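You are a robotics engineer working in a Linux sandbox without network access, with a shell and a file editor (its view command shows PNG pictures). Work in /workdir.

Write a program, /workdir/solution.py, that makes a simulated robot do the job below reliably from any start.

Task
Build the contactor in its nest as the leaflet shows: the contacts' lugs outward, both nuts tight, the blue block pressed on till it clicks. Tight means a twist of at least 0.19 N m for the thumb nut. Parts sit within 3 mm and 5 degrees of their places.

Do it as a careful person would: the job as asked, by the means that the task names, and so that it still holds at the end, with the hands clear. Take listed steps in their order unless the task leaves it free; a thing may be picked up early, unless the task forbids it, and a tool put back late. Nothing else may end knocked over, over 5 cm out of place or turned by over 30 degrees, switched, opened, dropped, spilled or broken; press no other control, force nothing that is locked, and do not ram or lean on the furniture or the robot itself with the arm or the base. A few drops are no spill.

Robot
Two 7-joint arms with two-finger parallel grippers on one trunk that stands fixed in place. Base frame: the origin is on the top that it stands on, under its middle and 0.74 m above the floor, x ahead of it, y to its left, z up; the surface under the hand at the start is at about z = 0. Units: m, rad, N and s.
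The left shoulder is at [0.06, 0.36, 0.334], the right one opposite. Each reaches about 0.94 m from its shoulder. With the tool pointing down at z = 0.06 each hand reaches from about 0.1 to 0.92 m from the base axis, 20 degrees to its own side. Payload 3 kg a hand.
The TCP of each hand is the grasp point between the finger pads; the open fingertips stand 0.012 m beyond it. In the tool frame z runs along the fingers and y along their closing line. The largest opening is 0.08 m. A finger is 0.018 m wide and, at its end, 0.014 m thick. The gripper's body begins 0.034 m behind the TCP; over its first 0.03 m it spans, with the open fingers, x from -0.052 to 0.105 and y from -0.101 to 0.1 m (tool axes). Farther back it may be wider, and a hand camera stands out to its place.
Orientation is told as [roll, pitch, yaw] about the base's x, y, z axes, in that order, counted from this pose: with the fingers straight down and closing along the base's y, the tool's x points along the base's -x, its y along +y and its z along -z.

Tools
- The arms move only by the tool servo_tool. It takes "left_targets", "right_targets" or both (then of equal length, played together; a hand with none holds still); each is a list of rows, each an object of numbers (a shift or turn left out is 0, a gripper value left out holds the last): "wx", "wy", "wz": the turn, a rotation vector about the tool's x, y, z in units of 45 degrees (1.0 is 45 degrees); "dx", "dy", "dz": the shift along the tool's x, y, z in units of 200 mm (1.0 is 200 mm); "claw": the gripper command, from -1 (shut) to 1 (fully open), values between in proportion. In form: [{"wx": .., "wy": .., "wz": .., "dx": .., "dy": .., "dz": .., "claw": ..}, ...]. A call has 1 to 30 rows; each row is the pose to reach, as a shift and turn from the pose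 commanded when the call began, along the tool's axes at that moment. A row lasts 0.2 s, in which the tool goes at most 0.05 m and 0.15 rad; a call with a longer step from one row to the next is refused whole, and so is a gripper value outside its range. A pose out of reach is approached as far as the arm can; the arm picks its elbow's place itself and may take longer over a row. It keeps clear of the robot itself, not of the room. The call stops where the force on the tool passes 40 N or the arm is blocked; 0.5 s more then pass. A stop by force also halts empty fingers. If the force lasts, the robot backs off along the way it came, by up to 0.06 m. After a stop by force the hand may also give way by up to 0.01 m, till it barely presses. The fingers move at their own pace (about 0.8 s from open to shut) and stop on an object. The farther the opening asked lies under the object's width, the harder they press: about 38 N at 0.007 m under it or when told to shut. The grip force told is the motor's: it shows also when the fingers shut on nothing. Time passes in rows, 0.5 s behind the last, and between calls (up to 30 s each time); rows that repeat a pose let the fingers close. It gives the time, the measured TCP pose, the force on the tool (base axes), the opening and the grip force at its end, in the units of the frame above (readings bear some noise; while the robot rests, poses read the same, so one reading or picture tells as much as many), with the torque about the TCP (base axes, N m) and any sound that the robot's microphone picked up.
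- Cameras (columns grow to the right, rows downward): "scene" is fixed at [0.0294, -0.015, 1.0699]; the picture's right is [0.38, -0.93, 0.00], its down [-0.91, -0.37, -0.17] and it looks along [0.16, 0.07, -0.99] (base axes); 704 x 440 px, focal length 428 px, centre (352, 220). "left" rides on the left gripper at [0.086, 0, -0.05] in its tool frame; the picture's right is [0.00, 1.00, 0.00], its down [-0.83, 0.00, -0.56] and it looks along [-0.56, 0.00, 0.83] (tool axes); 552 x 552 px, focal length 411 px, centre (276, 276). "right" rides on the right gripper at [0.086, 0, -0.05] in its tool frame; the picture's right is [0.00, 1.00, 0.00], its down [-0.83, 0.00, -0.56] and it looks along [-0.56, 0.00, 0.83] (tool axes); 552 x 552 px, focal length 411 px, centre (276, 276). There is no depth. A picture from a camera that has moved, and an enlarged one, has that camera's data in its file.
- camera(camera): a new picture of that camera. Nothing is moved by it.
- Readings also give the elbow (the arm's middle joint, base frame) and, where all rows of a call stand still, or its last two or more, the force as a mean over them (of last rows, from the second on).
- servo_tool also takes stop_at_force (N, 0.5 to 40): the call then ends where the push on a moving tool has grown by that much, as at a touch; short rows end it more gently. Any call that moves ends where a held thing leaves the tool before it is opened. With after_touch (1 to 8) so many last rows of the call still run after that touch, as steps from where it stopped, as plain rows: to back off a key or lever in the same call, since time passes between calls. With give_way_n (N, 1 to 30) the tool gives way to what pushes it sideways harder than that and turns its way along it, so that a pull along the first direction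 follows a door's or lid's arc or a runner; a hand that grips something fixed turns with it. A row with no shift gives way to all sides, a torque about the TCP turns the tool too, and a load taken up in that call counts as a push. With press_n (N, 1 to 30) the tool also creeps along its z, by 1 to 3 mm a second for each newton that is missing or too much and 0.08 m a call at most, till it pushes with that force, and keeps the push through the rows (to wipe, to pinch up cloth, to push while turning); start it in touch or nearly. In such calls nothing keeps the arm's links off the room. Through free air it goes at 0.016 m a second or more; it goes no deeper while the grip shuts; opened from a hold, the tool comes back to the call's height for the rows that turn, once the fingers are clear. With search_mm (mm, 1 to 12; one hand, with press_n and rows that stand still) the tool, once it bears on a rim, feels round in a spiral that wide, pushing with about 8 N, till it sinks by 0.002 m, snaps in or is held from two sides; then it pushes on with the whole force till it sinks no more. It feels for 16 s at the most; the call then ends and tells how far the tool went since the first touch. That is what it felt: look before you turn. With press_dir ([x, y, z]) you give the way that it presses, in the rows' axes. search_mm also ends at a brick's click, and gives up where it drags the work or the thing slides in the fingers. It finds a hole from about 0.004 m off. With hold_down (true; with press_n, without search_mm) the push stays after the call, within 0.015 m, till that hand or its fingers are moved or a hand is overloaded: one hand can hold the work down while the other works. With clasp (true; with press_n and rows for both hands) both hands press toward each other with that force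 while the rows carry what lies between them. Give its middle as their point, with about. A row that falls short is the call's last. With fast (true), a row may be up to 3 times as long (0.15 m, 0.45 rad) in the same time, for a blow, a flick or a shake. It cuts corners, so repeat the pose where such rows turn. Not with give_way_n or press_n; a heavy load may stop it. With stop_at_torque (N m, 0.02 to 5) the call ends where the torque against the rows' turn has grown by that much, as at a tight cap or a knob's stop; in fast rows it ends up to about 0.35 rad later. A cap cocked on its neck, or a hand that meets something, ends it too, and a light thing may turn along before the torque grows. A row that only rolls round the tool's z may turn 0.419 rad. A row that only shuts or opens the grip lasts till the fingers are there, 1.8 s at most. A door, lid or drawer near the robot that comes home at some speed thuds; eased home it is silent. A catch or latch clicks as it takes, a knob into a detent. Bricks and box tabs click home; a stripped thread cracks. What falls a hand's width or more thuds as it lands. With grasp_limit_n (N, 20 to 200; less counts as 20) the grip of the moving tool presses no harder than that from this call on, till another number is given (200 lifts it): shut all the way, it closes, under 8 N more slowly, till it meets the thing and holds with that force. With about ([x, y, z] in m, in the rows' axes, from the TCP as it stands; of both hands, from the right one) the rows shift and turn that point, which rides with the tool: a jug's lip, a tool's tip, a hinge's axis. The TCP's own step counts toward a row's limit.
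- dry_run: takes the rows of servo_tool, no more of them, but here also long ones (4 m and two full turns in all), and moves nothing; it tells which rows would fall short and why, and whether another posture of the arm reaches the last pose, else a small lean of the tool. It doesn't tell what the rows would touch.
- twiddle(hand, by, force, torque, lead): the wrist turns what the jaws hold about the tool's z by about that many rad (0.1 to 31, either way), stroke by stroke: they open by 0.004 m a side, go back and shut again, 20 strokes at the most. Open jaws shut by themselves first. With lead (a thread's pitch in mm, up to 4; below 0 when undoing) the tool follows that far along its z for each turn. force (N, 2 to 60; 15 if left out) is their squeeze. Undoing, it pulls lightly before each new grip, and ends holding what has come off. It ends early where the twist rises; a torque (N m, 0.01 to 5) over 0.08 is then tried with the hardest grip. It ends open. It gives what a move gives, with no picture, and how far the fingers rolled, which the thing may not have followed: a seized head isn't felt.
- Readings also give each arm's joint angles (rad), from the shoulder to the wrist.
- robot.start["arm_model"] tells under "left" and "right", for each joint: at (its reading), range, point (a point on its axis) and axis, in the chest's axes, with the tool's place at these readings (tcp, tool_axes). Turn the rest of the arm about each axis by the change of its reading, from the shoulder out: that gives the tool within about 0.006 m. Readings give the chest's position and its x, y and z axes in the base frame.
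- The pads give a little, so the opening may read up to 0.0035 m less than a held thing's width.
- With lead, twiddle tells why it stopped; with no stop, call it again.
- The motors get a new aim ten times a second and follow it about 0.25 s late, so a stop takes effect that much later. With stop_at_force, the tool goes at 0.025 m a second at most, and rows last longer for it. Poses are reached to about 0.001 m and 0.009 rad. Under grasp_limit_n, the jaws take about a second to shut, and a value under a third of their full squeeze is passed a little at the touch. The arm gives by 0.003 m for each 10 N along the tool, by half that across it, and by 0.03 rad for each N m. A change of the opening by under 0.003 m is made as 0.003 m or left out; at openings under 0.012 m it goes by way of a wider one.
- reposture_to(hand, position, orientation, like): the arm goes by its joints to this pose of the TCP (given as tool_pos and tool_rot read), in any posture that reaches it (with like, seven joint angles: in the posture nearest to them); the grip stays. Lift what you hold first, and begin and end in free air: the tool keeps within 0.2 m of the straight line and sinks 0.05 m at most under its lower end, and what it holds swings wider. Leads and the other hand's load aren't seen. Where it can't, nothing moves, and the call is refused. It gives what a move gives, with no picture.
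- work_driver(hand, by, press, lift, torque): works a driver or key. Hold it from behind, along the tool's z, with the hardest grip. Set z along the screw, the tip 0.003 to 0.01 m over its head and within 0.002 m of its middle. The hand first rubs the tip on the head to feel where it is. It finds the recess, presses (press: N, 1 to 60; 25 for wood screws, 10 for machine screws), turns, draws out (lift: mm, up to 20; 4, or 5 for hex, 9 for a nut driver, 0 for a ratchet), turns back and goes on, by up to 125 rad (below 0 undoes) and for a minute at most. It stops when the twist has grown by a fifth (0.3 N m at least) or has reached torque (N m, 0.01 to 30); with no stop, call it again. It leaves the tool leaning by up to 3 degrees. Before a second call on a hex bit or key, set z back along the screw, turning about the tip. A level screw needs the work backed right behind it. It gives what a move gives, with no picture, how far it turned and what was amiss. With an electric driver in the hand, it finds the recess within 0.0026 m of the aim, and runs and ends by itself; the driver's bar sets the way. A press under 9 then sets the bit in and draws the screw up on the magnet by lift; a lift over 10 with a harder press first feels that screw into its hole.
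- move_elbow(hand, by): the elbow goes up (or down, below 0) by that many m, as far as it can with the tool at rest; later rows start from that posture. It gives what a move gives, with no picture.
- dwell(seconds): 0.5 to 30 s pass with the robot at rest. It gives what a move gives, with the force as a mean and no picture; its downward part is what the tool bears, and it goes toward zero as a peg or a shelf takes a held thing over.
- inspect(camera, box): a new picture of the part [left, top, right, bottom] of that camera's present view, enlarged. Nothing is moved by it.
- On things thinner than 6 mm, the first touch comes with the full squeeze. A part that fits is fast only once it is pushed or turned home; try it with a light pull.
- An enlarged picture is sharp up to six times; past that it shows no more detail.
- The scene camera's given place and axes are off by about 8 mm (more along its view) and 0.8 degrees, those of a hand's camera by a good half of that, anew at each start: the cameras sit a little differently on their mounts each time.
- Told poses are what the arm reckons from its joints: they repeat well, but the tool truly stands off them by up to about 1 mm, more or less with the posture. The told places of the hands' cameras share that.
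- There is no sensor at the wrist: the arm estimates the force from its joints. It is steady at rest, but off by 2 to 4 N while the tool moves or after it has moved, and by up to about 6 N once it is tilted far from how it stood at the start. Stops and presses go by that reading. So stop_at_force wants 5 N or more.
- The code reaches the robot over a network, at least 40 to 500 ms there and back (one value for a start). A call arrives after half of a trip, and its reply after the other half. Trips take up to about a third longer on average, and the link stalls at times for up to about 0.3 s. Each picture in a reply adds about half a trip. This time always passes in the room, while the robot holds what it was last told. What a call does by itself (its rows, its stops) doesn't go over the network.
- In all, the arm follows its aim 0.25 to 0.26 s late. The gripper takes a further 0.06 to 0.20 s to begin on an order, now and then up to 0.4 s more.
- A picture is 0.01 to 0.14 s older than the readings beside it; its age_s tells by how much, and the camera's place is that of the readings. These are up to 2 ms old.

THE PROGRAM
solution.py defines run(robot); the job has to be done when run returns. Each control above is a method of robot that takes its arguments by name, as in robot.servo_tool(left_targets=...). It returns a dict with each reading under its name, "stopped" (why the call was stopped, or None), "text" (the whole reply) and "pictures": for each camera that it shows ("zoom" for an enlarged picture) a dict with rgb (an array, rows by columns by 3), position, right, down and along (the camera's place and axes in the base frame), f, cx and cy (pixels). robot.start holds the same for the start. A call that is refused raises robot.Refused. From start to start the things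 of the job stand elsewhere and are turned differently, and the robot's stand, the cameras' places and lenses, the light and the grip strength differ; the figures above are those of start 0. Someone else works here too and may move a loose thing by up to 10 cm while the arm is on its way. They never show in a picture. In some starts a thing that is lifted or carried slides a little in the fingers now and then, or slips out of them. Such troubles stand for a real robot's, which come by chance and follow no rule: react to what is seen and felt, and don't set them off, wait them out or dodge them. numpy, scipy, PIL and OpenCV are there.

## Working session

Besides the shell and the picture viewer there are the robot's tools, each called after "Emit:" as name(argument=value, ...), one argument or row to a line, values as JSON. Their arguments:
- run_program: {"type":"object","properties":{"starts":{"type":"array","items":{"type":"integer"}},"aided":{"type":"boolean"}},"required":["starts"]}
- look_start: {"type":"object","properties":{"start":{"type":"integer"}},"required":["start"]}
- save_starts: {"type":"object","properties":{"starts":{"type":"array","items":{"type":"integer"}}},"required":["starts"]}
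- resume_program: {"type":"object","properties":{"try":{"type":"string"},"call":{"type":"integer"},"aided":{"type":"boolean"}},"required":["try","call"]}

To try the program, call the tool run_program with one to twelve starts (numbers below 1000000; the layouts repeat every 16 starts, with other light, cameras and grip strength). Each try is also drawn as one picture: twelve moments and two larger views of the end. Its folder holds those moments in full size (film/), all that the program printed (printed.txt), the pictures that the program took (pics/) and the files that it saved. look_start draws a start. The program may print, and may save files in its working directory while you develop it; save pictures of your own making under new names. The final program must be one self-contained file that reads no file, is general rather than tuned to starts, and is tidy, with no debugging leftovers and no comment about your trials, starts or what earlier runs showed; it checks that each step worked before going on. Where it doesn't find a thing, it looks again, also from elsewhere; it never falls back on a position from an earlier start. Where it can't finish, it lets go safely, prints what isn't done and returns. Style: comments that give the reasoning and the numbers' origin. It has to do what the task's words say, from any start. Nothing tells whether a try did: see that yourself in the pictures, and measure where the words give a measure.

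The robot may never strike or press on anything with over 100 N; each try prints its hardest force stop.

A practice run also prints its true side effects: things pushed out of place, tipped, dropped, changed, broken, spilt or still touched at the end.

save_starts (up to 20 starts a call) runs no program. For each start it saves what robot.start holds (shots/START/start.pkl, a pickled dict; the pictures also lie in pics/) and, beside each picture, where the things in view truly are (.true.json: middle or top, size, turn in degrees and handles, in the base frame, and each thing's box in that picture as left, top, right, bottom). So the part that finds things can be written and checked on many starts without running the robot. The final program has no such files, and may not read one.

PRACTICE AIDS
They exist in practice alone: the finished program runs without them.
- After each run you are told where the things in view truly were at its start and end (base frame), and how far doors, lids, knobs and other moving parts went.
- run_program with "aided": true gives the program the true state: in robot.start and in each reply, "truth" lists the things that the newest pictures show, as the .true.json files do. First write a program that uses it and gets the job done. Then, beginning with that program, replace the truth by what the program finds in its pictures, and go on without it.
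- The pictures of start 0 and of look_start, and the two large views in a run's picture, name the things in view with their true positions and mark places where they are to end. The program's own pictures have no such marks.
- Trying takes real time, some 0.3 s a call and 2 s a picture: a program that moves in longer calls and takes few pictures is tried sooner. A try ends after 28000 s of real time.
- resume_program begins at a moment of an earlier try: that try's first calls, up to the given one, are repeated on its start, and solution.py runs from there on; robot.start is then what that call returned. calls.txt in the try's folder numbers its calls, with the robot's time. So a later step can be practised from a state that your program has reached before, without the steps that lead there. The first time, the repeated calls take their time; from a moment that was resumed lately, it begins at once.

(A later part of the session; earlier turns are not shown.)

```bash
cd /workdir && cat src/30_vision* src/40_finding*
```

```text
# ---------------------------------------------------------- fitting models

class Thing:
    """A model at a pose.  An imprint tells for each edge point how far beside it (pixels),
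    and how clearly, an earlier picture from the same side showed its edge."""

    def __init__(self, kind, T, imprint=None, shape=None):
        self.kind, self.T, self.imprint, self.shape = kind, T, imprint, shape or SHAPES[kind]

    def corners(self):
        return carry(self.T, np.vstack(self.shape.hulls))

    def top(self):
        return self.corners()[:, 2].max()

    def middle(self):
        return carry(self.T, self.shape.middle)

    def rest(self):
        return int(np.argmax([rest.T[2, :3] @ self.T[2, :3] for rest in rests(self.kind)]))

    def stance(self):
        """Its pose against the nearest way of lying on the mat: level, and at height 0, if it does lie so."""
        return self.T @ inv(rests(self.kind)[self.rest()].T)

    def askew(self):
        return tilt_of(self.stance()) > 5 * DEG

    def propped(self):
        """Whether it lies on or against another thing, and not flat on the mat."""
        return self.askew() or self.corners()[:, 2].min() > 2.5 * MM

    def freedom(self, slide, rise, spin):
        """The spread of its pose as it lies on the mat: it may slide and spin, but hardly rise or tilt."""
        up = abs(self.T[2, :3])
        spin *= bool(PERIODS[self.kind] or up[2] < 0.9)
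        return spread(*(slide + (rise - slide) * up), *(spin * up))


class View:
    """A picture, the camera's pose as told, and (T) its pose as best known."""

    def __init__(self, picture, mount=np.eye(4)):
        axes = np.array([picture["right"], picture["down"], picture["along"]]).T
        self.told = pose(picture["position"], Rotation.from_matrix(axes).as_matrix())
        self.T = self.told @ mount
        self.rgb, self.f = picture["rgb"], picture["f"]
        self.centre = np.array([picture["cx"], picture["cy"]]) - 0.5
        self.size = np.array(self.rgb.shape[1::-1])
        self.fingers = []
        # The root lifts the edges of the black frame; the blur calms the grain.
        self.image = cv2.GaussianBlur(np.sqrt(self.rgb.astype(np.float32) / 255), (0, 0), 0.9)

    @cached_property
    def tint(self):
        rgb = cv2.GaussianBlur(self.rgb.astype(np.float32), (0, 0), 1) + 6
        return np.log(rgb[..., ::2] / rgb[..., 1:2])

    @cached_property
    def grain(self):
        """The edges' directions, as doubled angles, so that it does not matter which side is the brighter."""
        dx, dy = (cv2.Sobel(self.image, cv2.CV_32F, *order, scale=0.25) for order in ((1, 0), (0, 1)))
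        field = np.dstack([(dx * dx - dy * dy).sum(2), (2 * dx * dy).sum(2)])
        return field / ((dx * dx + dy * dy).sum(2, keepdims=True) + 0.04 ** 2)

    @cached_property
    def solid(self):
        """1 where the picture does not show the mat.  Shade and glare pale its green, but keep the hue."""
        green = (self.tint[..., 0] < -0.12) & (abs(self.tint[..., 1] + 0.05) < 0.2)
        mat = np.median(self.tint[green], 0) if green.any() else np.array([-0.25, -0.05])
        depth, hue = self.tint @ mat / (mat @ mat), self.tint @ (mat[1], -mat[0]) / norm(mat)
        odd = np.float32(np.hypot((depth - 1) / 0.55, hue / 0.14))
        # A strong colour bleeds onto the mat beside it: there the outline is taken at half its strength.
        bled = (odd < 0.45 * cv2.dilate(odd, disc(3))) & (cv2.erode(odd, disc(3)) < 1)
        mask = np.uint8((odd > 1) & ~bled)
        # Bores, and the spring's inside, count as part of the thing round them.
        mask = cv2.morphologyEx(mask, cv2.MORPH_CLOSE, np.ones((3, 3), np.uint8))
        for outline in cv2.findContours(mask, cv2.RETR_LIST, cv2.CHAIN_APPROX_SIMPLE)[0]:
            if cv2.contourArea(outline) < (0.035 * self.scale(self.ground(outline.mean((0, 1))))) ** 2:
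                cv2.drawContours(mask, [outline], 0, 1, cv2.FILLED)
        return mask

    def project(self, points):
        local = carry(inv(self.T), points)
        return local[..., :2] / np.maximum(local[..., 2:], 1e-3) * self.f + self.centre

    def inside(self, pixels, border=0):
        return ((pixels >= border) & (pixels <= self.size - 1 - border)).all(-1)

    def ground(self, pixels, height=0.0):
        """Where the rays through these pixels meet a level plane."""
        local = (np.asarray(pixels, float) - self.centre) / self.f
        rays = np.concatenate([local, np.ones_like(local[..., :1])], -1) @ self.T[:3, :3].T
        return self.T[:3, 3] + rays * (height - self.T[2, 3]) / np.minimum(rays[..., 2:], -1e-3)

    def scale(self, point):
        """Pixels per metre at that point."""
        return self.f / norm(point - self.T[:3, 3])

    def visible(self, thing, others):
        """The numbers of the thing's edge points that nothing hides."""
        eye = self.T[:3, 3]
        points = carry(thing.T, thing.shape.outline(carry(inv(thing.T), eye)))
        keep = np.flatnonzero(self.inside(self.project(points), 4) & (thing.imprint is None or thing.imprint[:, 1] > 0.7))
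        for other in dict.fromkeys([thing, *self.fingers, *others]):
            back = inv(other.T)
            keep = keep[~other.shape.hides(carry(back, points[keep]), carry(back, eye))]
        return keep

    def edges(self, thing, keep):
        """Edge points in the model's frame, their pixels and their normals in the picture."""
        points = thing.shape.outline(carry(inv(thing.T), self.T[:3, 3]))[keep]
        pixels = self.project(carry(thing.T, points))
        along = unit(self.project(carry(thing.T, points + 1e-4 * thing.shape.tangents[keep])) - pixels)
        return points, pixels, np.c_[-along[:, 1], along[:, 0]]

    def measure(self, thing, keep, reach):
        """What edges gives, and what seek finds within reach (mm)."""
        points, pixels, normals = self.edges(thing, keep)
        beside = 0 if thing.imprint is None else thing.imprint[keep, :1]
        reach = max(2.0, reach * MM * self.scale(thing.middle()))
        return points, pixels, normals, *self.seek(pixels + beside * normals, normals, reach)

    def seek(self, pixels, normals, reach):
        """Looks along each normal for a colour step: gives its offset and its clearness (0 to 1)."""
        steps = np.arange(-int(reach) - 2, int(reach) + 3)
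        lines = pixels[:, None] + steps[:, None] * normals[:, None]
        along = np.c_[normals[:, 1], -normals[:, 0]][:, None]
        colours = sum(cv2.remap(self.image, (lines + k * along).astype(np.float32), None, cv2.INTER_LINEAR,
                                borderMode=cv2.BORDER_REPLICATE) for k in (-3, -1, 1, 3)) / 4
        slope = norm(colours[:, 2:] - colours[:, :-2], axis=2)
        before, peak, after, steps = slope[:, :-2], slope[:, 1:-1], slope[:, 2:], steps[2:-2]
        # Near steps are preferred to strong ones, as a part shows many parallel edges.
        merit = ((peak >= before) & (peak > after)) * peak / (peak + 0.06) * np.exp(-(steps / (0.85 * reach)) ** 2)
        best = np.arange(len(pixels)), merit.argmax(1)
        before, peak, after = before[best], peak[best], after[best]
        fraction = np.clip(0.5 * (before - after) / np.minimum(before - 2 * peak + after, -1e-9), -0.5, 0.5)
        return steps[best[1]] + fraction, (merit[best] > 0) * np.clip((peak - 0.012) / 0.03, 0, 1)


def fit(views, things, others=(), reaches=(2, 1.2, 0.7, 0.5), view_spread=None, mount_spread=None):
    """Moves things, and cameras too, till the models' edges lie on the pictures' edges.

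    things maps each thing to how far it may be from where it is thought to be (None: it is known).
    With view_spread each camera pose is corrected, with mount_spread all of them alike as well.
    reaches are the widths of the search, in mm, round by round.  others only hide edges.
    Gives the mount's correction.
    """
    movers = list(things) + list(views)
    spreads = list(things.values()) + [view_spread] * len(views) + [mount_spread]
    prior = np.concatenate([np.full(6, 1e-8) if s is None else np.maximum(s, 1e-8) for s in spreads]) ** -2
    first = [mover.T for mover in movers]
    state = np.zeros(len(prior))
    for number, reach in enumerate(reaches):
        if number % 3 == 0:
            shown = {(view, thing): view.visible(thing, [*things, *others]) for view in views for thing in things}
        rows, misses, weights, softness = [], [], [], []
        for (view, thing), keep in shown.items():
            if len(keep) == 0:
                continue
            points, pixels, normals, offsets, clearness = view.measure(thing, keep, reach)
            scale = view.scale(carry(thing.T, points.mean(0)))
            # An edge in the picture spans a plane with the camera; the point has to lie in it.
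            planes = unit(np.c_[normals, -(((pixels - view.centre) * normals).sum(1) + offsets) / view.f])
            relative = inv(view.T) @ thing.T
            seen, own = carry(relative, points), planes @ relative[:3, :3]
            row = np.zeros((len(keep), len(movers) + 1, 6))
            row[:, movers.index(thing)] = np.c_[own, np.cross(points, own)]
            row[:, movers.index(view)] = row[:, -1] = -np.c_[planes, np.cross(seen, planes)]
            rows.append(row.reshape(len(keep), -1))
            misses.append((planes * seen).sum(1))
            # Bevels blur an edge by about 0.3 mm, and no edge is better than a pixel.
            weights.append(clearness / max(0.3 * MM, 1 / scale) ** 2)
            softness.append(np.full(len(keep), max(0.35 * reach * MM, 0.7 / scale)))
        if not rows:
            break
        rows, misses, weights, softness = (np.concatenate(v) for v in (rows, misses, weights, softness))
        step = np.zeros(len(state))
        for _ in range(5):
            robust = weights / (1 + ((misses + rows @ step) / softness) ** 2)
            step = -np.linalg.solve(rows.T @ (robust[:, None] * rows) + np.diag(prior),
                                    rows.T @ (robust * misses) + prior * state)
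        state += step
        for i, mover in enumerate(movers):
            mount = twist(state[-6:]) if mover in views else np.eye(4)
            mover.T = first[i] @ mount @ twist(state[6 * i:6 * i + 6])
    return twist(state[-6:])


def borne_out(view, thing, others):
    """For each visible edge point of a thing, how clearly the picture shows an edge just there (0 to 1)."""
    keep = view.visible(thing, others)
    if len(keep) == 0:
        return np.zeros(0)
    *_, offsets, clearness = view.measure(thing, keep, 0.7)
    near = max(1.0, 0.35 * MM * view.scale(thing.middle())) if thing.imprint is None else 0.7
    return clearness * (abs(offsets) < near)


def support(view, thing, others=()):
    """The share of a thing's visible edges that the picture bears out: some 0.8 at the true pose, 0.3 at a false one."""
    marks = borne_out(view, thing, others)
    return float(marks.mean()) if len(marks) >= 12 else 0.0


def imprint_of(view, thing, others):
    keep, imprint = view.visible(thing, others), np.zeros((len(thing.shape.points), 2))
    if len(keep):
        *_, offsets, clearness = view.measure(thing, keep, 0.7)
        imprint[keep] = np.c_[offsets, clearness * (abs(offsets) < 2)]
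    return imprint


def scan(view, thing, poses, others, blur):
    """Rates many poses of a thing at once, by how well edges in the picture run along the model's."""
    keep = view.visible(thing, others)
    if len(keep) == 0:
        return np.zeros(len(poses))
    keep = keep[::max(1, len(keep) // 400)]
    field = cv2.GaussianBlur(view.grain, (0, 0), max(0.7, blur * MM * view.scale(thing.T[:3, 3])))
    poses = inv(view.T) @ np.array(poses)
    points = thing.shape.outline(carry(inv(thing.T), view.T[:3, 3]))[keep]
    ends = [(points + k * thing.shape.tangents[keep]) @ poses[:, :3, :3].transpose(0, 2, 1) + poses[:, None, :3, 3]
            for k in (0, 1e-4)]
    pixels, ahead = (e[..., :2] / e[..., 2:] * view.f + view.centre for e in ends)
    along = unit(ahead - pixels)
    found = cv2.remap(field, pixels.astype(np.float32), None, cv2.INTER_LINEAR)
    return (found[..., 0] * (along[..., 1] ** 2 - along[..., 0] ** 2)
            - found[..., 1] * 2 * along[..., 0] * along[..., 1]).mean(1)


def best_fit(view, thing, poses, freedom, others, blur, count=5):
    """Fits a thing from where it is and from the most promising of many poses; gives the best support and pose.

    One fit alone may latch on to the wrong one of several parallel edges.  blur is half the poses' spacing, in mm.
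    """
    rated = []
    for T in [thing.T, *poses[np.argsort(-scan(view, thing, poses, others, blur))[:count]]]:
        trial = Thing(thing.kind, T, thing.imprint)
        fit([view], {trial: freedom}, others, np.array([2, 1.4, 1, 0.7, 0.5, 0.4]) * blur)
        rated.append((support(view, trial, others), trial.T))
    return max(rated, key=rating_of)


# ---------------------------------------------------------- finding things

def rating_of(pair):
    return pair[0]


def fill(canvas, outlines, value=1):
    for pixels in outlines:
        corners = np.round(np.clip(pixels, -2e4, 2e4) * 16).astype(np.int32)
        cv2.fillConvexPoly(canvas, cv2.convexHull(corners), value, shift=4)
    return canvas


def disc(radius):
    return cv2.getStructuringElement(cv2.MORPH_ELLIPSE, (2 * radius + 1, 2 * radius + 1))


def silhouette(view, things):
    hulls = (carry(thing.T, hull) for thing in things for hull in thing.shape.hulls)
    ahead = [hull for hull in hulls if carry(inv(view.T), hull)[:, 2].max() > 0]
    return fill(np.zeros(view.solid.shape, np.uint8), [view.project(hull) for hull in ahead])


def stencil(outlines, rim):
    """A silhouette and the band round it, and where their picture begins."""
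    everything = np.vstack(outlines)
    corner = np.floor(everything.min(0)).astype(int) - rim - 1
    size = np.ceil(everything.max(0)).astype(int) + rim + 2 - corner
    inner = fill(np.zeros(size[::-1], np.uint8), [pixels - corner for pixels in outlines])
    cv2.drawContours(inner, cv2.findContours(inner, cv2.RETR_EXTERNAL, cv2.CHAIN_APPROX_SIMPLE)[0], -1, 1, cv2.FILLED)
    return inner, cv2.dilate(inner, disc(rim)) - inner, corner


def best_match(signs, inner, band):
    match = cv2.matchTemplate(signs, np.float32(inner / inner.sum() - band / band.sum()) / 2, cv2.TM_CCORR)
    _, score, _, place = cv2.minMaxLoc(match)
    return score, np.array(place)


def window(image, corner, size):
    """A cut-out that may reach over the picture's border, where it is zero."""
    return cv2.warpAffine(image, np.c_[np.eye(2), -corner], tuple(int(n) for n in size), flags=cv2.INTER_NEAREST)


def evidence(view, known):
    """+1 where something unknown stands, -1 on bare mat, 0 where known things are in the way."""
    signs = 2 * view.solid.astype(np.float32) - 1
    signs[(cv2.dilate(silhouette(view, [*known, *view.fingers]), disc(3)) > 0) & (signs > 0)] = 0
    return signs


def tinted(tint, kind):
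    """How well a tint suits a kind of thing.  Glare washes a colour out, so strong colours get more tolerance."""
    return np.exp(-(norm(tint - TINTS[kind], axis=-1) / (0.3 + 0.8 * norm(TINTS[kind]))) ** 4)


def likeness(view, thing, signs):
    """How well a thing fills its silhouette, how bare the mat is round it, and how true its colour is."""
    outlines = [view.project(carry(thing.T, hull)) for hull in thing.shape.hulls]
    if not view.inside(np.vstack(outlines)).any():
        return 0.0, 0.0, 0.0
    inner, band, corner = stencil(outlines, max(2, int(4 * MM * view.scale(thing.T[:3, 3]))))
    cut, tint = (window(image, corner, inner.shape[::-1]) for image in (signs, view.tint))
    mine = (inner > 0) & (cut > 0)
    if not mine.any():
        return cut[inner > 0].mean(), 0.0, 0.0
    return cut[inner > 0].mean(), -cut[band > 0].mean(), tinted(np.median(tint[mine], 0), thing.kind)


def guesses(view, signs, blob, kind, rest):
    """The poses of a thing, lying on the mat like rest, whose silhouettes match a blob best."""
    shape = SHAPES[kind]
    middle = carry(rest, shape.middle)
    pixel, area = blob.mean(0), len(blob)
    spot = view.ground(pixel, middle[2])
    shrink = min(1.0, 45 / area ** 0.5)
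    small = cv2.resize(signs, None, fx=shrink, fy=shrink, interpolation=cv2.INTER_AREA)
    play = int(np.ptp(blob, axis=0).max() * shrink * 0.4) + 2
    period = PERIODS[kind] if abs(rest[2, 2]) > 0.95 else 360
    yaws, found = np.arange(0, max(period, 1), 7.5) * DEG, []
    for yaw in yaws:
        T = flat(*spot, yaw) @ pose(-middle) @ rest
        outlines = [(view.project(carry(T, hull)) + 0.5) * shrink - 0.5 for hull in shape.hulls]
        if not 0.12 < cv2.contourArea(cv2.convexHull(np.vstack(outlines).astype(np.float32))) / area / shrink ** 2 < 3:
            found.append((-1, T))
            continue
        inner, band, corner = stencil(outlines, 3)
        cut = window(small, corner - play, np.array(inner.shape[::-1]) + 2 * play)
        score, place = best_match(cut, inner, band)
        found.append((score, pose(view.ground(pixel + (place - play) / shrink, middle[2]) - spot) @ T))
    scores = np.array([score for score, _ in found])
    peaks = (scores >= np.roll(scores, 1)) & (scores >= np.roll(scores, -1)) & (scores > max(0.55, scores.max() - 0.1))
    return [found[i][1] for i in np.argsort(-scores) if peaks[i]][:4]


def settle(view, thing, others, play=2):
    """Fits a thing that lies on the mat, within play steps of 1.5 mm; it may turn, but hardly rise or tilt."""
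    blur, freedom = max(0.75, 0.8 / (MM * view.scale(thing.T[:3, 3]))), thing.freedom(3, 0.1, 5)
    steps, place = span(play, 2 * blur), pose(thing.T[:3, 3])
    poses = place @ lattice(steps, steps, 0, 0, 0, span(freedom[3:].any(), 3)) @ inv(place) @ thing.T
    sureness, thing.T = best_fit(view, thing, poses, freedom, others, blur, play - 1)
    return sureness


def rate(view, thing, signs, others):
    """Fits a thing that lies on the mat.  Gives its rating by silhouette, colour and edges, and its merit.

    The rating favours a face with few edges; the merit counts the edges that are borne out, against those that are not.
    """
    sureness = settle(view, thing, others)
    filled, bare, colour = likeness(view, thing, signs)
    outline = (filled + bare) / 2 * colour
    merit = outline ** 2 * (sureness - 0.35) * len(view.visible(thing, others)) * (0.8 if thing.rest() else 1)
    return outline * sureness ** 0.5, merit


def find(view, kinds, known, fallen=()):
    """The things of these kinds that a picture shows beside the known ones, each with its rating.

    Kinds named in fallen may lie any way up.
    """
    signs, found = evidence(view, known), []
    count, labels = cv2.connectedComponents(cv2.morphologyEx(np.uint8(signs > 0), cv2.MORPH_OPEN, disc(2)))
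    choice = [(kind, rest.T) for kind in kinds for rest in rests(kind)[:None if kind in fallen else 1]]
    for label in range(1, count):
        for _ in range(3):      # things that overlap in the picture make one blob
            blob = np.argwhere((labels == label) & (signs > 0))[:, ::-1]
            if len(blob) < 100:
                break
            scale = MM * view.scale(view.ground(blob.mean(0)))
            things = [Thing(kind, T) for kind, rest in choice if scale > 0.6 and 150 < len(blob) / scale ** 2 < 70000
                      for T in guesses(view, signs, blob, kind, rest)]
            rated = [(*rate(view, thing, signs, known), thing) for thing in things if likeness(view, thing, signs)[2] > 0.3]
            rating, merit, best = max(rated, key=rating_of, default=(0, 0, None))
            if rating < 0.3:
                break
            rivals = [(more, thing) for less, more, thing in rated
                      if less > 0.8 * rating and thing.kind == best.kind and thing.rest() != best.rest()]
            found.append((rating, max([(merit, best), *rivals], key=rating_of)[1]))
            signs = evidence(view, [*known, *(thing for _, thing in found)])
    return found


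def attitudes(kind):
    """The ways in which a part may be turned as it lies on others: up to 45 degrees off a rest."""
    tilts = [T for T in lattice(0, 0, 0, span(3, 15), span(3, 15), 0) if tilt_of(T) < 48 * DEG]
    for rest in rests(kind):
        period = PERIODS[kind] if abs(rest.T[2, 2]) > 0.95 else 360
        yield from ((tilt @ flat(yaw=angle * DEG) @ rest.T)[:3, :3] for angle in range(0, period or 1, 15) for tilt in tilts)


def discount(view, known):
    """Dims the edges in a view's grain that the known things account for."""
    lines = np.zeros(view.solid.shape, np.uint8)
    for thing in known:
        _, pixels, normals = view.edges(thing, view.visible(thing, known))
        for pixel, along in zip(pixels, 2 * normals[:, ::-1] * (1, -1)):
            cv2.line(lines, *np.round([pixel - along, pixel + along]).astype(int).tolist(), 1, 3)
    view.grain = view.grain * (1 - np.float32(0.8) * lines[..., None])


def suspects(view, kind, point, known):
    """Rough poses at which a picture may show a part that lies anyhow near point, the likeliest first."""
    shape, signs, eye = SHAPES[kind], evidence(view, known), view.T[:3, 3]
    # The part is made 44 pixels long, so that half a step of turn moves its ends by about three.
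    shrink = 44 / (norm(shape.high - shape.low) * view.scale(point))
    colour = np.where(signs < 0, -1, tinted(view.tint, kind) * (3 + signs) / 4 - 0.2)
    image = cv2.resize(np.float32(np.dstack([view.grain, colour])), None, fx=shrink, fy=shrink, interpolation=cv2.INTER_AREA)
    # All stamps are laid on all places within 80 mm that have some of the part's colour.
    centre, reach = view.project(point) * shrink, int(0.08 * view.scale(point) * shrink)
    cut = window(cv2.GaussianBlur(image, (0, 0), 1), np.round(centre) - reach - 24, [2 * reach + 48] * 2)
    patches = np.lib.stride_tricks.sliding_window_view(cut, (48, 48, 3))[:, :, 0]
    promise = cv2.blur(cut[..., 2].clip(0) * norm(cut[..., :2], axis=2), (25, 25))[24:-23, 24:-23]
    y, x = np.unravel_index(np.argsort(-promise, None)[:2500], promise.shape)
    turns, stamps = list(attitudes(kind)), []
    for axes in turns:
        thing, stamp = Thing(kind, pose(point - axes @ shape.middle, axes)), np.zeros((48, 48, 3), np.float32)
        _, pixels, normals = view.edges(thing, view.visible(thing, ()))
        inner = fill(np.zeros((48, 48), np.uint8),
                     [view.project(carry(thing.T, hull)) * shrink - centre + 24 for hull in shape.hulls])
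        stamp[..., 2] = 0.25 * inner / inner.sum()
        cells = np.clip(np.round(pixels * shrink - centre + 24).astype(int), 0, 47)
        doubled = np.c_[normals[:, 0] ** 2 - normals[:, 1] ** 2, 2 * normals.prod(1)]
        np.add.at(stamp[..., :2], (cells[:, 1], cells[:, 0]), doubled / max(len(cells), 1))
        stamps.append(stamp.ravel())
    scores = np.array(stamps) @ patches[y, x].reshape(len(x), -1).T
    for i in np.argsort(-scores.max(1)):
        best = scores[i].argmax()
        spot = view.ground(view.project(point) + (np.array([x[best], y[best]]) - reach) / shrink, point[2])
        # Seen in another direction, a part looks the same if it is turned along with the line of sight.
        axes = turn(*np.cross(unit(point - eye), unit(spot - eye))) @ turns[i]
        yield pose(spot - axes @ shape.middle, axes)


def pinned(views, thing, known):
    """Finds a suspect's depth from the first view, and then its whole pose, in all views.  Gives its support."""
    size = norm(thing.shape.high - thing.shape.low) / MM
    ray = unit(thing.middle() - views[0].T[:3, 3])
    rounds = [(np.array([pose(depth * MM * ray) for depth in span(16, 2.5)]), size / 30)]
    rounds += [(lattice(*[span(1, step * size / 150)] * 3, *[span(1, step)] * 3), step * size / 200) for step in (6, 4, 2)]
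    for moves, blur in rounds:
        poses = pose(thing.middle()) @ moves @ pose(-thing.middle()) @ thing.T
        thing.T = poses[np.argmax(sum(scan(view, thing, poses, (), blur) for view in views))]
    fit(views, {thing: spread(2, 2, 2, 4, 4, 4)}, known, (1.5, 1.2, 1, 0.7, 0.5, 0.5))
    # It cannot lie within another thing or the mat, and about a third of its edges have to be in sight.
    inner = thing.middle() + 0.85 * (carry(thing.T, thing.shape.points) - thing.middle())
    clash = np.mean(sum(other.shape.holds(carry(inv(other.T), inner)) for other in known) + (inner[:, 2] < 0) > 0)
    twin = any(other.kind == thing.kind and norm(other.middle() - thing.middle()) < 4 * MM for other in known)
    marks = np.concatenate([borne_out(view, thing, known) for view in views])
    return marks.sum() / max(len(marks), 0.33 * len(inner) * len(views)) - clash - twin


def find_propped(views, kind, point, known):
    """The best pose that several views bear out for a part that lies anyhow near point, and its support."""
    for view in views:
        discount(view, known)
    tried = []
    for view in views:
        starts = []
        for T in suspects(view, kind, point, known):
            if all(norm(untwist(inv(other) @ T) / spread(10, 10, 10, 25, 25, 25)) > 1 for other in starts):
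                starts.append(T)
            if len(starts) == 10:
                break
        order = sorted(views, key=lambda other: other is not view)
        tried += [(pinned(order, thing, known), thing) for thing in (Thing(kind, T) for T in starts)]
    return max(tried, key=rating_of, default=(0, None))


def follow(view, part, others):
    """Follows a held part by its imprint, as the camera rides with the fingers.  Gives the support.

    Between the pads a part can slide and swing about the closing line, and turn a little about the hand's axis.
    """
    hand = view.fingers[0].T
    inside, pads = inv(hand) @ part.T, hand @ flat(z=-8 * MM)
    freedom = np.kron(np.eye(2), abs(inside[:3, :3].T)) @ spread(2, 0.6, 2, 0.6, 2, 1.4)
    freedom[5] *= bool(PERIODS[part.kind])
    fit([view], {part: 0.15 * freedom}, others, (0.7, 0.5, 0.3, 0.2))
    sureness, trial = support(view, part, others), Thing(part.kind, part.T, part.imprint)
    if sureness < 0.55:     # of a part that slid, only the edges along the slide stay put
        # A wider search would offer the edges of like parts beneath.
        for count, stride in ((3, 1.4), (3, 0.5)):
            slips = lattice(span(count, stride), 0, span(count, stride), 0, span(4, 2 * stride), span(2, 2 * stride))
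            best, trial.T = best_fit(view, trial, pads @ slips @ inv(pads) @ trial.T, freedom, others, stride / 2, 10)
        if best > sureness + 0.15:
            sureness, part.T = best, trial.T
    return sureness


def sighted(view, thing, others=()):
    """Where a big thing shows in a picture whose camera may be up to 18 mm off; gives the support too."""
    poses = view.T @ lattice(span(9, 2), span(9, 2), span(1, 10), 0, 0, 0) @ inv(view.T) @ thing.T
    return best_fit(view, thing, poses, spread(4, 4, 4, 0.5, 0.5, 1), others, 1.3)


def calibrated(views, stand):
    """Corrects views of the stand, and its pose; gives the camera mount's correction and the poorest view's support."""
    corners = np.array(list(itertools.product(*zip(stand.shape.low, stand.shape.high))))
    sightings = [(view, view.project(carry(T, corners))) for view in views for sure, T in [sighted(view, stand)] if sure > 0.4]
    if len(sightings) < 2:
        return np.eye(4), 0.0
    # The mounts are told to be off by some 5 mm (more along the view) and half a degree; each pose, by under 1 mm.
    mount_spread, stand_spread = spread(5, 5, 8, 0.5, 0.5, 0.5), spread(10, 10, 0, 0, 0, 3)

    def misses(values):
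        mount, T = twist(values[:6] * mount_spread), stand.T @ twist(values[6:] * stand_spread)
        return np.concatenate([values] + [(view.project(carry(view.T @ inv(view.T @ mount) @ T, corners)) - pixels).ravel() / 2
                                          for view, pixels in sightings])

    values = least_squares(misses, np.zeros(12), loss="soft_l1").x
    mount, stand.T = twist(values[:6] * mount_spread), stand.T @ twist(values[6:] * stand_spread)
    for view in views:
        view.T = view.T @ mount
    mount = mount @ fit(views, {stand: stand_spread}, (), (2, 1.5, 1.2, 1, 0.7, 0.5),
                        spread(0.4, 0.4, 0.4, 0.04, 0.04, 0.04), mount_spread)
    return mount, min(support(view, stand) for view in views)


def find_leaflet(views):
    """The leaflet faces the robot, and its foot is a patch of the mat that no view shows bare."""
    cell, first = 3 * MM, np.array([0.3, -0.8])
    x, y = np.meshgrid(first[0] + cell * np.arange(220), first[1] + cell * np.arange(534))
    seen = np.array([cv2.remap(evidence(view, []), np.float32(view.project(np.dstack([x, y, 0 * x]))), None,
                               cv2.INTER_NEAREST) for view in views])
    signs = np.where(seen.min(0) < 0, -1, seen.max(0))
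    found = []
    for yaw in np.arange(60, 121, 2) * DEG:
        inner, band, corner = stencil([carry(flat(yaw=yaw), SHAPES["leaflet"].hulls[0])[:, :2] / cell], 5)
        score, place = best_match(signs, inner, band)
        found.append((score, flat(*(first + (place - corner) * cell), 0, yaw)))
    score, T = max(found, key=rating_of)
    return Thing("leaflet", T) if score > 0.25 else None
```

```bash
cd /workdir && cat src/50_arm* src/60_room* 
```

```text
# -------------------------------------------------------------------- arms
# The hand's frame is the tool's, turned over so that z points up the hand.  An
# upright hand is then flat(x, y, z, yaw), and yaw tells where its camera is.

CAMERA = pose((0.086, 0, 0.05), turn(y=34.28 * DEG) @ np.array([[0, -1, 0], [-1, 0, 0], [0, 0, -1]]))
ROW_UNITS = np.array([0.2, -0.2, -0.2, 45 * DEG, -45 * DEG, -45 * DEG])
WIDE = 80
# The force reading is off by up to 4 N in motion, so a lighter touch would be a false alarm.
TOUCH = 6
# The arms' feet and the camera's post, as x, y and the radius within which dry runs let no part of a hand come.
PILLARS = np.array([(0.06, 0.36, 0.097), (0.06, -0.36, 0.097), (0, 0, 0.024)])
BULK = skin(palm_model()[:7] + finger_model(30), 30)


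@lru_cache(None)
def finger_shape(opening):
    """What the fingers hide in a picture; a little bulkier than they are."""
    return Shape(finger_model(opening, 1.5), 50)


def between(start, goal, stride=0.047, swing=0.14):
    """Poses on the straight way to goal, no farther apart than a row may go."""
    step = untwist(inv(start) @ goal)
    count = max(1, int(np.ceil(max(norm(step[:3]) / stride, norm(step[3:]) / swing))))
    return [start @ twist(step * (i + 1) / count) for i in range(count)]


def off_pillars(poses, points):
    """For each pose, how far these points of the hand keep from the pillars."""
    places = points @ poses[:, :2, :3].transpose(0, 2, 1) + poses[:, None, :2, 3]
    return (norm(places[:, :, None] - PILLARS[:, :2], axis=3) - PILLARS[:, 2]).min((1, 2))


class Arm:
    def __init__(self, robot, hand):
        self.robot, self.hand, self.side = robot, hand, 1 if hand == "left" else -1
        self.reply = robot.start
        self.shoulder = np.add(robot.start["chest position"], robot.start["arm_model"][hand]["point"][1])
        self.aim = self.told()          # the pose last commanded, from which rows count
        self.mount = np.eye(4)          # how the camera truly sits, against how it is told to
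        self.slack = np.eye(4)          # what the last look at the frame said the told pose is off by
        # High over its own side: out of the other arm's way, and of its camera's.
        self.home = flat(0.4, 0.38 * self.side, 0.68, np.pi)
        self.parked = False
        self.sounds = []

    def read(self, name):
        return self.reply[f"{self.hand}_{name}"]

    def told(self):
        axes = Rotation.from_euler("xyz", self.read("tool_rot")).as_matrix() @ turn(z=np.pi)
        return pose(self.read("tool_pos"), axes)

    @property
    def opening(self):
        return self.read("opening") / MM

    def steps(self, poses):
        """Shifts and turns from the present aim; a turn counts on past half a circle, as the robot takes it."""
        steps = [np.zeros(6)]
        for T in poses:
            step = untwist(inv(self.aim) @ T)
            other = np.r_[step[:3], step[3:] - 2 * np.pi * unit(step[3:])]
            steps.append(min(step, other, key=lambda choice: norm(choice - steps[-1])))
        return np.array(steps)

    def rows(self, poses, opening=None):
        """The fingers wait for three rows, as a way begins by rising clear."""
        rows = [dict(zip(("dx", "dy", "dz", "wx", "wy", "wz"), step.tolist())) for step in self.steps(poses)[1:] / ROW_UNITS]
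        for row in rows[min(3, len(rows) - 1):] if opening is not None else ():
            row["claw"] = float(np.clip(2 * opening / WIDE - 1, -1, 1))
        return {f"{self.hand}_targets": rows}

    def call(self, tool, **arguments):
        try:
            self.reply = getattr(self.robot, tool)(**arguments)
        except self.robot.Refused as refusal:
            raise Trouble(f"the {self.hand} arm refused {tool}: {refusal}") from refusal

    def servo(self, poses, opening=None, **options):
        """Plays rows; gives why they were stopped, or None."""
        self.call("servo_tool", **self.rows(poses, opening), **options)
        self.parked = False
        self.sounds.append(str(self.reply.get("heard")))
        stopped, short = self.reply["stopped"], "out of reach" in self.reply["text"]
        self.aim = self.told() if stopped or short else poses[-1]
        return stopped or ("it fell short" if short and self.miss(poses[-1]) > 5 else None)

    def miss(self, T):
        """How far the hand is off a pose, in mm; 0.6 degrees count as one."""
        step = untwist(inv(T) @ self.told())
        return max(norm(step[:3]) / MM, norm(step[3:]) / (0.6 * DEG))

    def move(self, waypoints, opening=None, stride=0.047, **options):
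        poses = [T for a, b in zip([self.aim, *waypoints], waypoints) for T in between(a, b, stride)]
        poses.append(poses[-1])         # a row to settle in, as a picture often follows
        while poses:
            fitting = norm(np.diff(self.steps(poses[:30])[:, 3:], axis=0), axis=1) < 0.149
            count = int(np.cumprod(fitting).sum())
            stopped, poses = self.servo(poses[:count], opening, **options), poses[count:]
            if stopped:
                raise Trouble(f"the {self.hand} arm stopped on its way: {stopped}")
        if self.miss(self.aim) > 1.7:       # it lags where a joint has far to go
            self.servo([self.aim] * 5)

    def rise(self, height, stride=0.047):
        """Goes up; where the robot itself is in the way, up and away from it."""
        place = self.aim[:2, 3]
        away = unit(place - min(PILLARS[:, :2], key=lambda pillar: norm(place - pillar)))
        goals = [flat(*drift * away, height) @ self.aim for drift in (0, 0.012, 0.025, 0.05)]
        near = off_pillars(self.aim[None], BULK)[0] < 0.08
        self.move([next((goal for goal in goals if near and self.can(between(self.aim, goal, 0.02))), goals[0])], stride=stride)

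    def feel(self, goal, stride=1.6 * MM, force=TOUCH):
        """Goes slowly to goal; gives why it stopped before, or None."""
        poses = between(self.aim, goal, stride, 0.04)
        for first in range(0, len(poses), 30):
            stopped = self.servo(poses[first:first + 30], stop_at_force=force)
            if stopped:
                return stopped
        return None

    def corrected(self, now, wanted):
        """The aim that takes the hand from where it is seen to where it is wanted.

        The motors' aims lie on a grid of 1 mm and half a degree, so only whole steps tell truly.
        """
        shift = np.round((wanted[:3, 3] - now[:3, 3]) / MM) * MM
        swing = np.round(untwist(wanted @ inv(now))[3:] / (0.5 * DEG)) * 0.5 * DEG
        return pose(self.aim[:3, 3] + shift, turn(*swing) @ self.aim[:3, :3])

    def grip(self, opening):
        return self.servo([self.aim], opening)

    def push(self, force):
        """Presses down, and eases off again by as much as the arm gave: 0.3 mm for each newton."""
        resting = self.read("wrist_force")[2]
        self.servo([self.aim] * 15, press_n=force)
        self.aim = self.told()
        self.servo([raised(self.aim, max(0.0, self.read("wrist_force")[2] - resting) * 0.3 * MM)] * 3)
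        self.aim = self.told()

    def screw(self, angle, torque, squeeze):
        """Turns a nut on an M5 stud (pitch 0.8 mm); says whether the twist rose to this torque."""
        self.call("twiddle", hand=self.hand, by=angle, force=squeeze, torque=torque, lead=np.copysign(0.8, angle))
        self.aim = self.told()
        return "rose to the torque" in str(self.reply["stopped"])

    def can(self, poses):
        """Asks the robot whether the arm can follow these poses without meeting its limits or itself."""
        try:
            return f"{self.hand} hand would fall short" not in self.robot.dry_run(**self.rows(poses))
        except self.robot.Refused:
            return False

    def unwind(self):
        """At home the arm takes its plain posture again, so that its elbow cannot drift from job to job."""
        self.call("reposture_to", hand=self.hand, position=self.home[:3, 3].tolist(), orientation=[0, 0, 0],
                  like=[-0.03, -0.45, 0, 1.6, 0, 1.99, -0.05])
        self.aim, self.parked = self.told(), True

    def view(self, picture):
        view = View(picture, self.mount)
        view.arm = self
        view.fingers = [Thing("fingers", self.seen(view), shape=finger_shape(round(self.opening)))]
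        return view

    def seen(self, view):
        """The hand's pose in a view; the camera's pose is told more steadily than the tool's."""
        return view.T @ inv(CAMERA @ self.mount)

    def look(self):
        return self.view(self.robot.camera(camera=self.hand)["pictures"][self.hand])

    def look_closely(self):
        """The whole view at twice the size, put together from its enlarged quarters."""
        tiles = [[self.robot.inspect(camera=self.hand, box=[x, y, x + 276, y + 276])["pictures"]["zoom"]
                  for x in (0, 276)] for y in (0, 276)]
        return self.view({**tiles[0][0], "rgb": np.vstack([np.hstack([tile["rgb"] for tile in row]) for row in tiles])})

    def wrists(self, poses):
        """Where the wrist joint is for these poses, and the last joint's angle from the middle of its range."""
        ahead, up, place = poses[:, :3, 0], poses[:, :3, 2], poses[:, :3, 3]
        inward = unit(np.cross(up, np.cross(self.shoulder - place, up)))
        roll = self.side * np.arctan2((np.cross(inward, ahead) * up).sum(1), (inward * ahead).sum(1))
        return place + 0.207 * up + 0.088 * inward, wrap(roll + 0.785)

    def undersides(self, poses):
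        """Points 70 mm under the middle of the wrist and of the forearm, which bulges some 80 mm to its side."""
        wrists = self.wrists(poses)[0]
        upward = unit(self.shoulder + (0, 0, 0.35) - wrists)
        across = unit(np.cross(poses[:, :3, 2], wrists - poses[:, :3, 3]))
        return np.array([wrists + a * across + b * upward for a in span(2, 0.04) for b in (0, 0.06, 0.12)]) - (0, 0, 0.07)

    def strain(self, poses):
        """How near each pose is to the arm's limits, or to the robot itself: 0 is easy, 1 is the limit.

        By the arm's model the wrist is 0.19 to 0.72 m from the shoulder, and rolls 2.86 rad either way.
        """
        poses = np.array(poses)
        wrists, roll = self.wrists(poses)
        stretch = abs(norm(wrists - self.shoulder, axis=1) - 0.456) / 0.25
        return np.max([stretch, abs(roll) / 2.75, 1 - off_pillars(poses, BULK) / 0.2], axis=0)


# ------------------------------------------------------ room for the hands

PALM = np.vstack([skin(palm_model()[:6], 8), skin(palm_model()[6:], 20)])


@lru_cache(None)
def finger_skin(opening):
    return skin(finger_model(opening), 3)


SHARES = np.linspace(0, 1, 41)[:, None]


def tracks(start, goal, foot):
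    """Lines over the mat from start to goal: straight, in arcs round the arm's foot, and bowed away from the post."""
    bow = np.sin(np.pi * SHARES)
    straight = start + SHARES * (goal - start)
    ends = np.array([(norm(end - foot), np.arctan2(*(end - foot)[::-1])) for end in (start, goal)])
    radius, angle = np.hsplit(ends[0] + SHARES * (ends[1] - ends[0]), 2)
    yield straight
    for size in (0.05, 0.1, 0.15, 0.22):
        yield foot + (radius + size * bow) * np.c_[np.cos(angle), np.sin(angle)]
        yield straight + size * bow * unit((0.35, 0) - (start + goal) / 2)


class Relief:
    """The height of all that stands on the mat, on a grid of 1 mm.

    What clears it at some pose also clears it all the way straight up from there.
    """
    FIRST, SIZE = np.array([-0.25, -0.9]), np.array([1150, 1800])
    # Side margins in mm for the fingers and for the rest of the hand: ample, fair, and the least.
    MARGINS = ((3, 12), (2, 7), (1, 4))

    def __init__(self, things):
        layers = []
        for thing in things:
            for hull in thing.shape.hulls:
                low, high = carry(thing.T, hull).reshape(2, -1, 3)
                steps = 30 if thing.kind == "leaflet" else 1
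                for i in range(steps):
                    layers.append(np.vstack([low + (high - low) * k / steps for k in (i, i + 1)]))
        heights = np.zeros(self.SIZE[::-1], np.float32)
        for layer in sorted(layers, key=lambda layer: layer[:, 2].max()):
            fill(heights, [(layer[:, :2] - self.FIRST) / MM], float(layer[:, 2].max()))
        self.grown = {0: heights}

    def under(self, points, margin=0):
        if margin not in self.grown:
            kernel = disc(margin) if margin < 10 else np.ones((2 * margin - 3,) * 2, np.uint8)
            self.grown[margin] = cv2.dilate(self.grown[0], kernel)
        cells = np.clip(np.round((points[..., :2] - self.FIRST) / MM).astype(int), 0, self.SIZE - 1)
        return self.grown[margin][cells[..., 1], cells[..., 0]]

    def gap(self, points, margin):
        return (points[..., 2] - self.under(points, margin)).min()

    def tightness(self, arm, T, opening):
        """0 where the hand has ample room, 2 where it has the least that will do, None where it has not."""
        fingers, palm = carry(T, finger_skin(round(opening))), carry(T, PALM)
        if self.gap(arm.undersides(T[None]), 45) < 0:
            return None
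        level = None
        for i, (near, far) in reversed(list(enumerate(self.MARGINS))):
            if self.gap(fingers, near) < 0.5 * MM or self.gap(palm, far) < 0.7 * far * MM:
                break
            level = i
        return level

    def route(self, arm, start, goal, load=None):
        """Waypoints from start to goal: up, across as low as is safe, and down.  None where there is no way.

        load is points of a held part, in the hand's frame.
        """
        hand = np.vstack([finger_skin(WIDE)[::5], finger_skin(0)[::5], PALM[::3]] + ([] if load is None else [load]))
        first, last = (Rotation.from_matrix(T[:3, :3]).as_euler("ZYX") for T in (start, goal))
        spin = wrap(last[0] - first[0])
        for track, sweep in itertools.product(tracks(start[:2, 3], goal[:2, 3], arm.shoulder[:2]),
                                              (spin, spin - np.copysign(2 * np.pi, spin))):
            length = norm(np.diff(track, axis=0), axis=1).max() * len(track)
            count = int(max(length / 0.044, abs(sweep) / 0.125, norm(last[1:] - first[1:]) / 0.06)) + 2
            shares = np.linspace(0, 1, count)[:, None]
            angles = first + shares * np.r_[sweep, last[1:] - first[1:]]
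            places = np.transpose([np.interp(shares[:, 0], SHARES[:, 0], values) for values in track.T])
            across = [pose((*place, 0), axes) for place, axes in zip(places, Rotation.from_euler("ZYX", angles).as_matrix())]
            # The arm cuts corners by some 15 mm at full speed.
            safe = max(20 * MM - self.gap(np.array([carry(T, hand) for T in across]), 22),
                       10 * MM - self.gap(arm.undersides(np.array(across)), 45))
            heights = np.maximum(safe, start[2, 3] + shares[:, 0] * (goal[2, 3] - start[2, 3]))
            across = [raised(T, z) for T, z in zip(across, heights)]
            way = [across[0], *across, across[-1], goal]
            # Where an end of the way is strained, or near a pillar, the rest of it may be as much so.
            strains, rooms = arm.strain([start, *way]), off_pillars(np.array([start, *way]), hand)
            if (safe < 0.5 and strains.max() <= max(0.93, *(strains[[0, -1]] + 0.025))
                    and rooms.min() >= min(0.005, *(rooms[[0, -1]] - 0.005))):
                return way
        return None


def thinned(way):
    """Enough of a route's waypoints for a dry run."""
    return way[1:-2:max(1, (len(way) + 2) // 6)] + way[-2:]
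```

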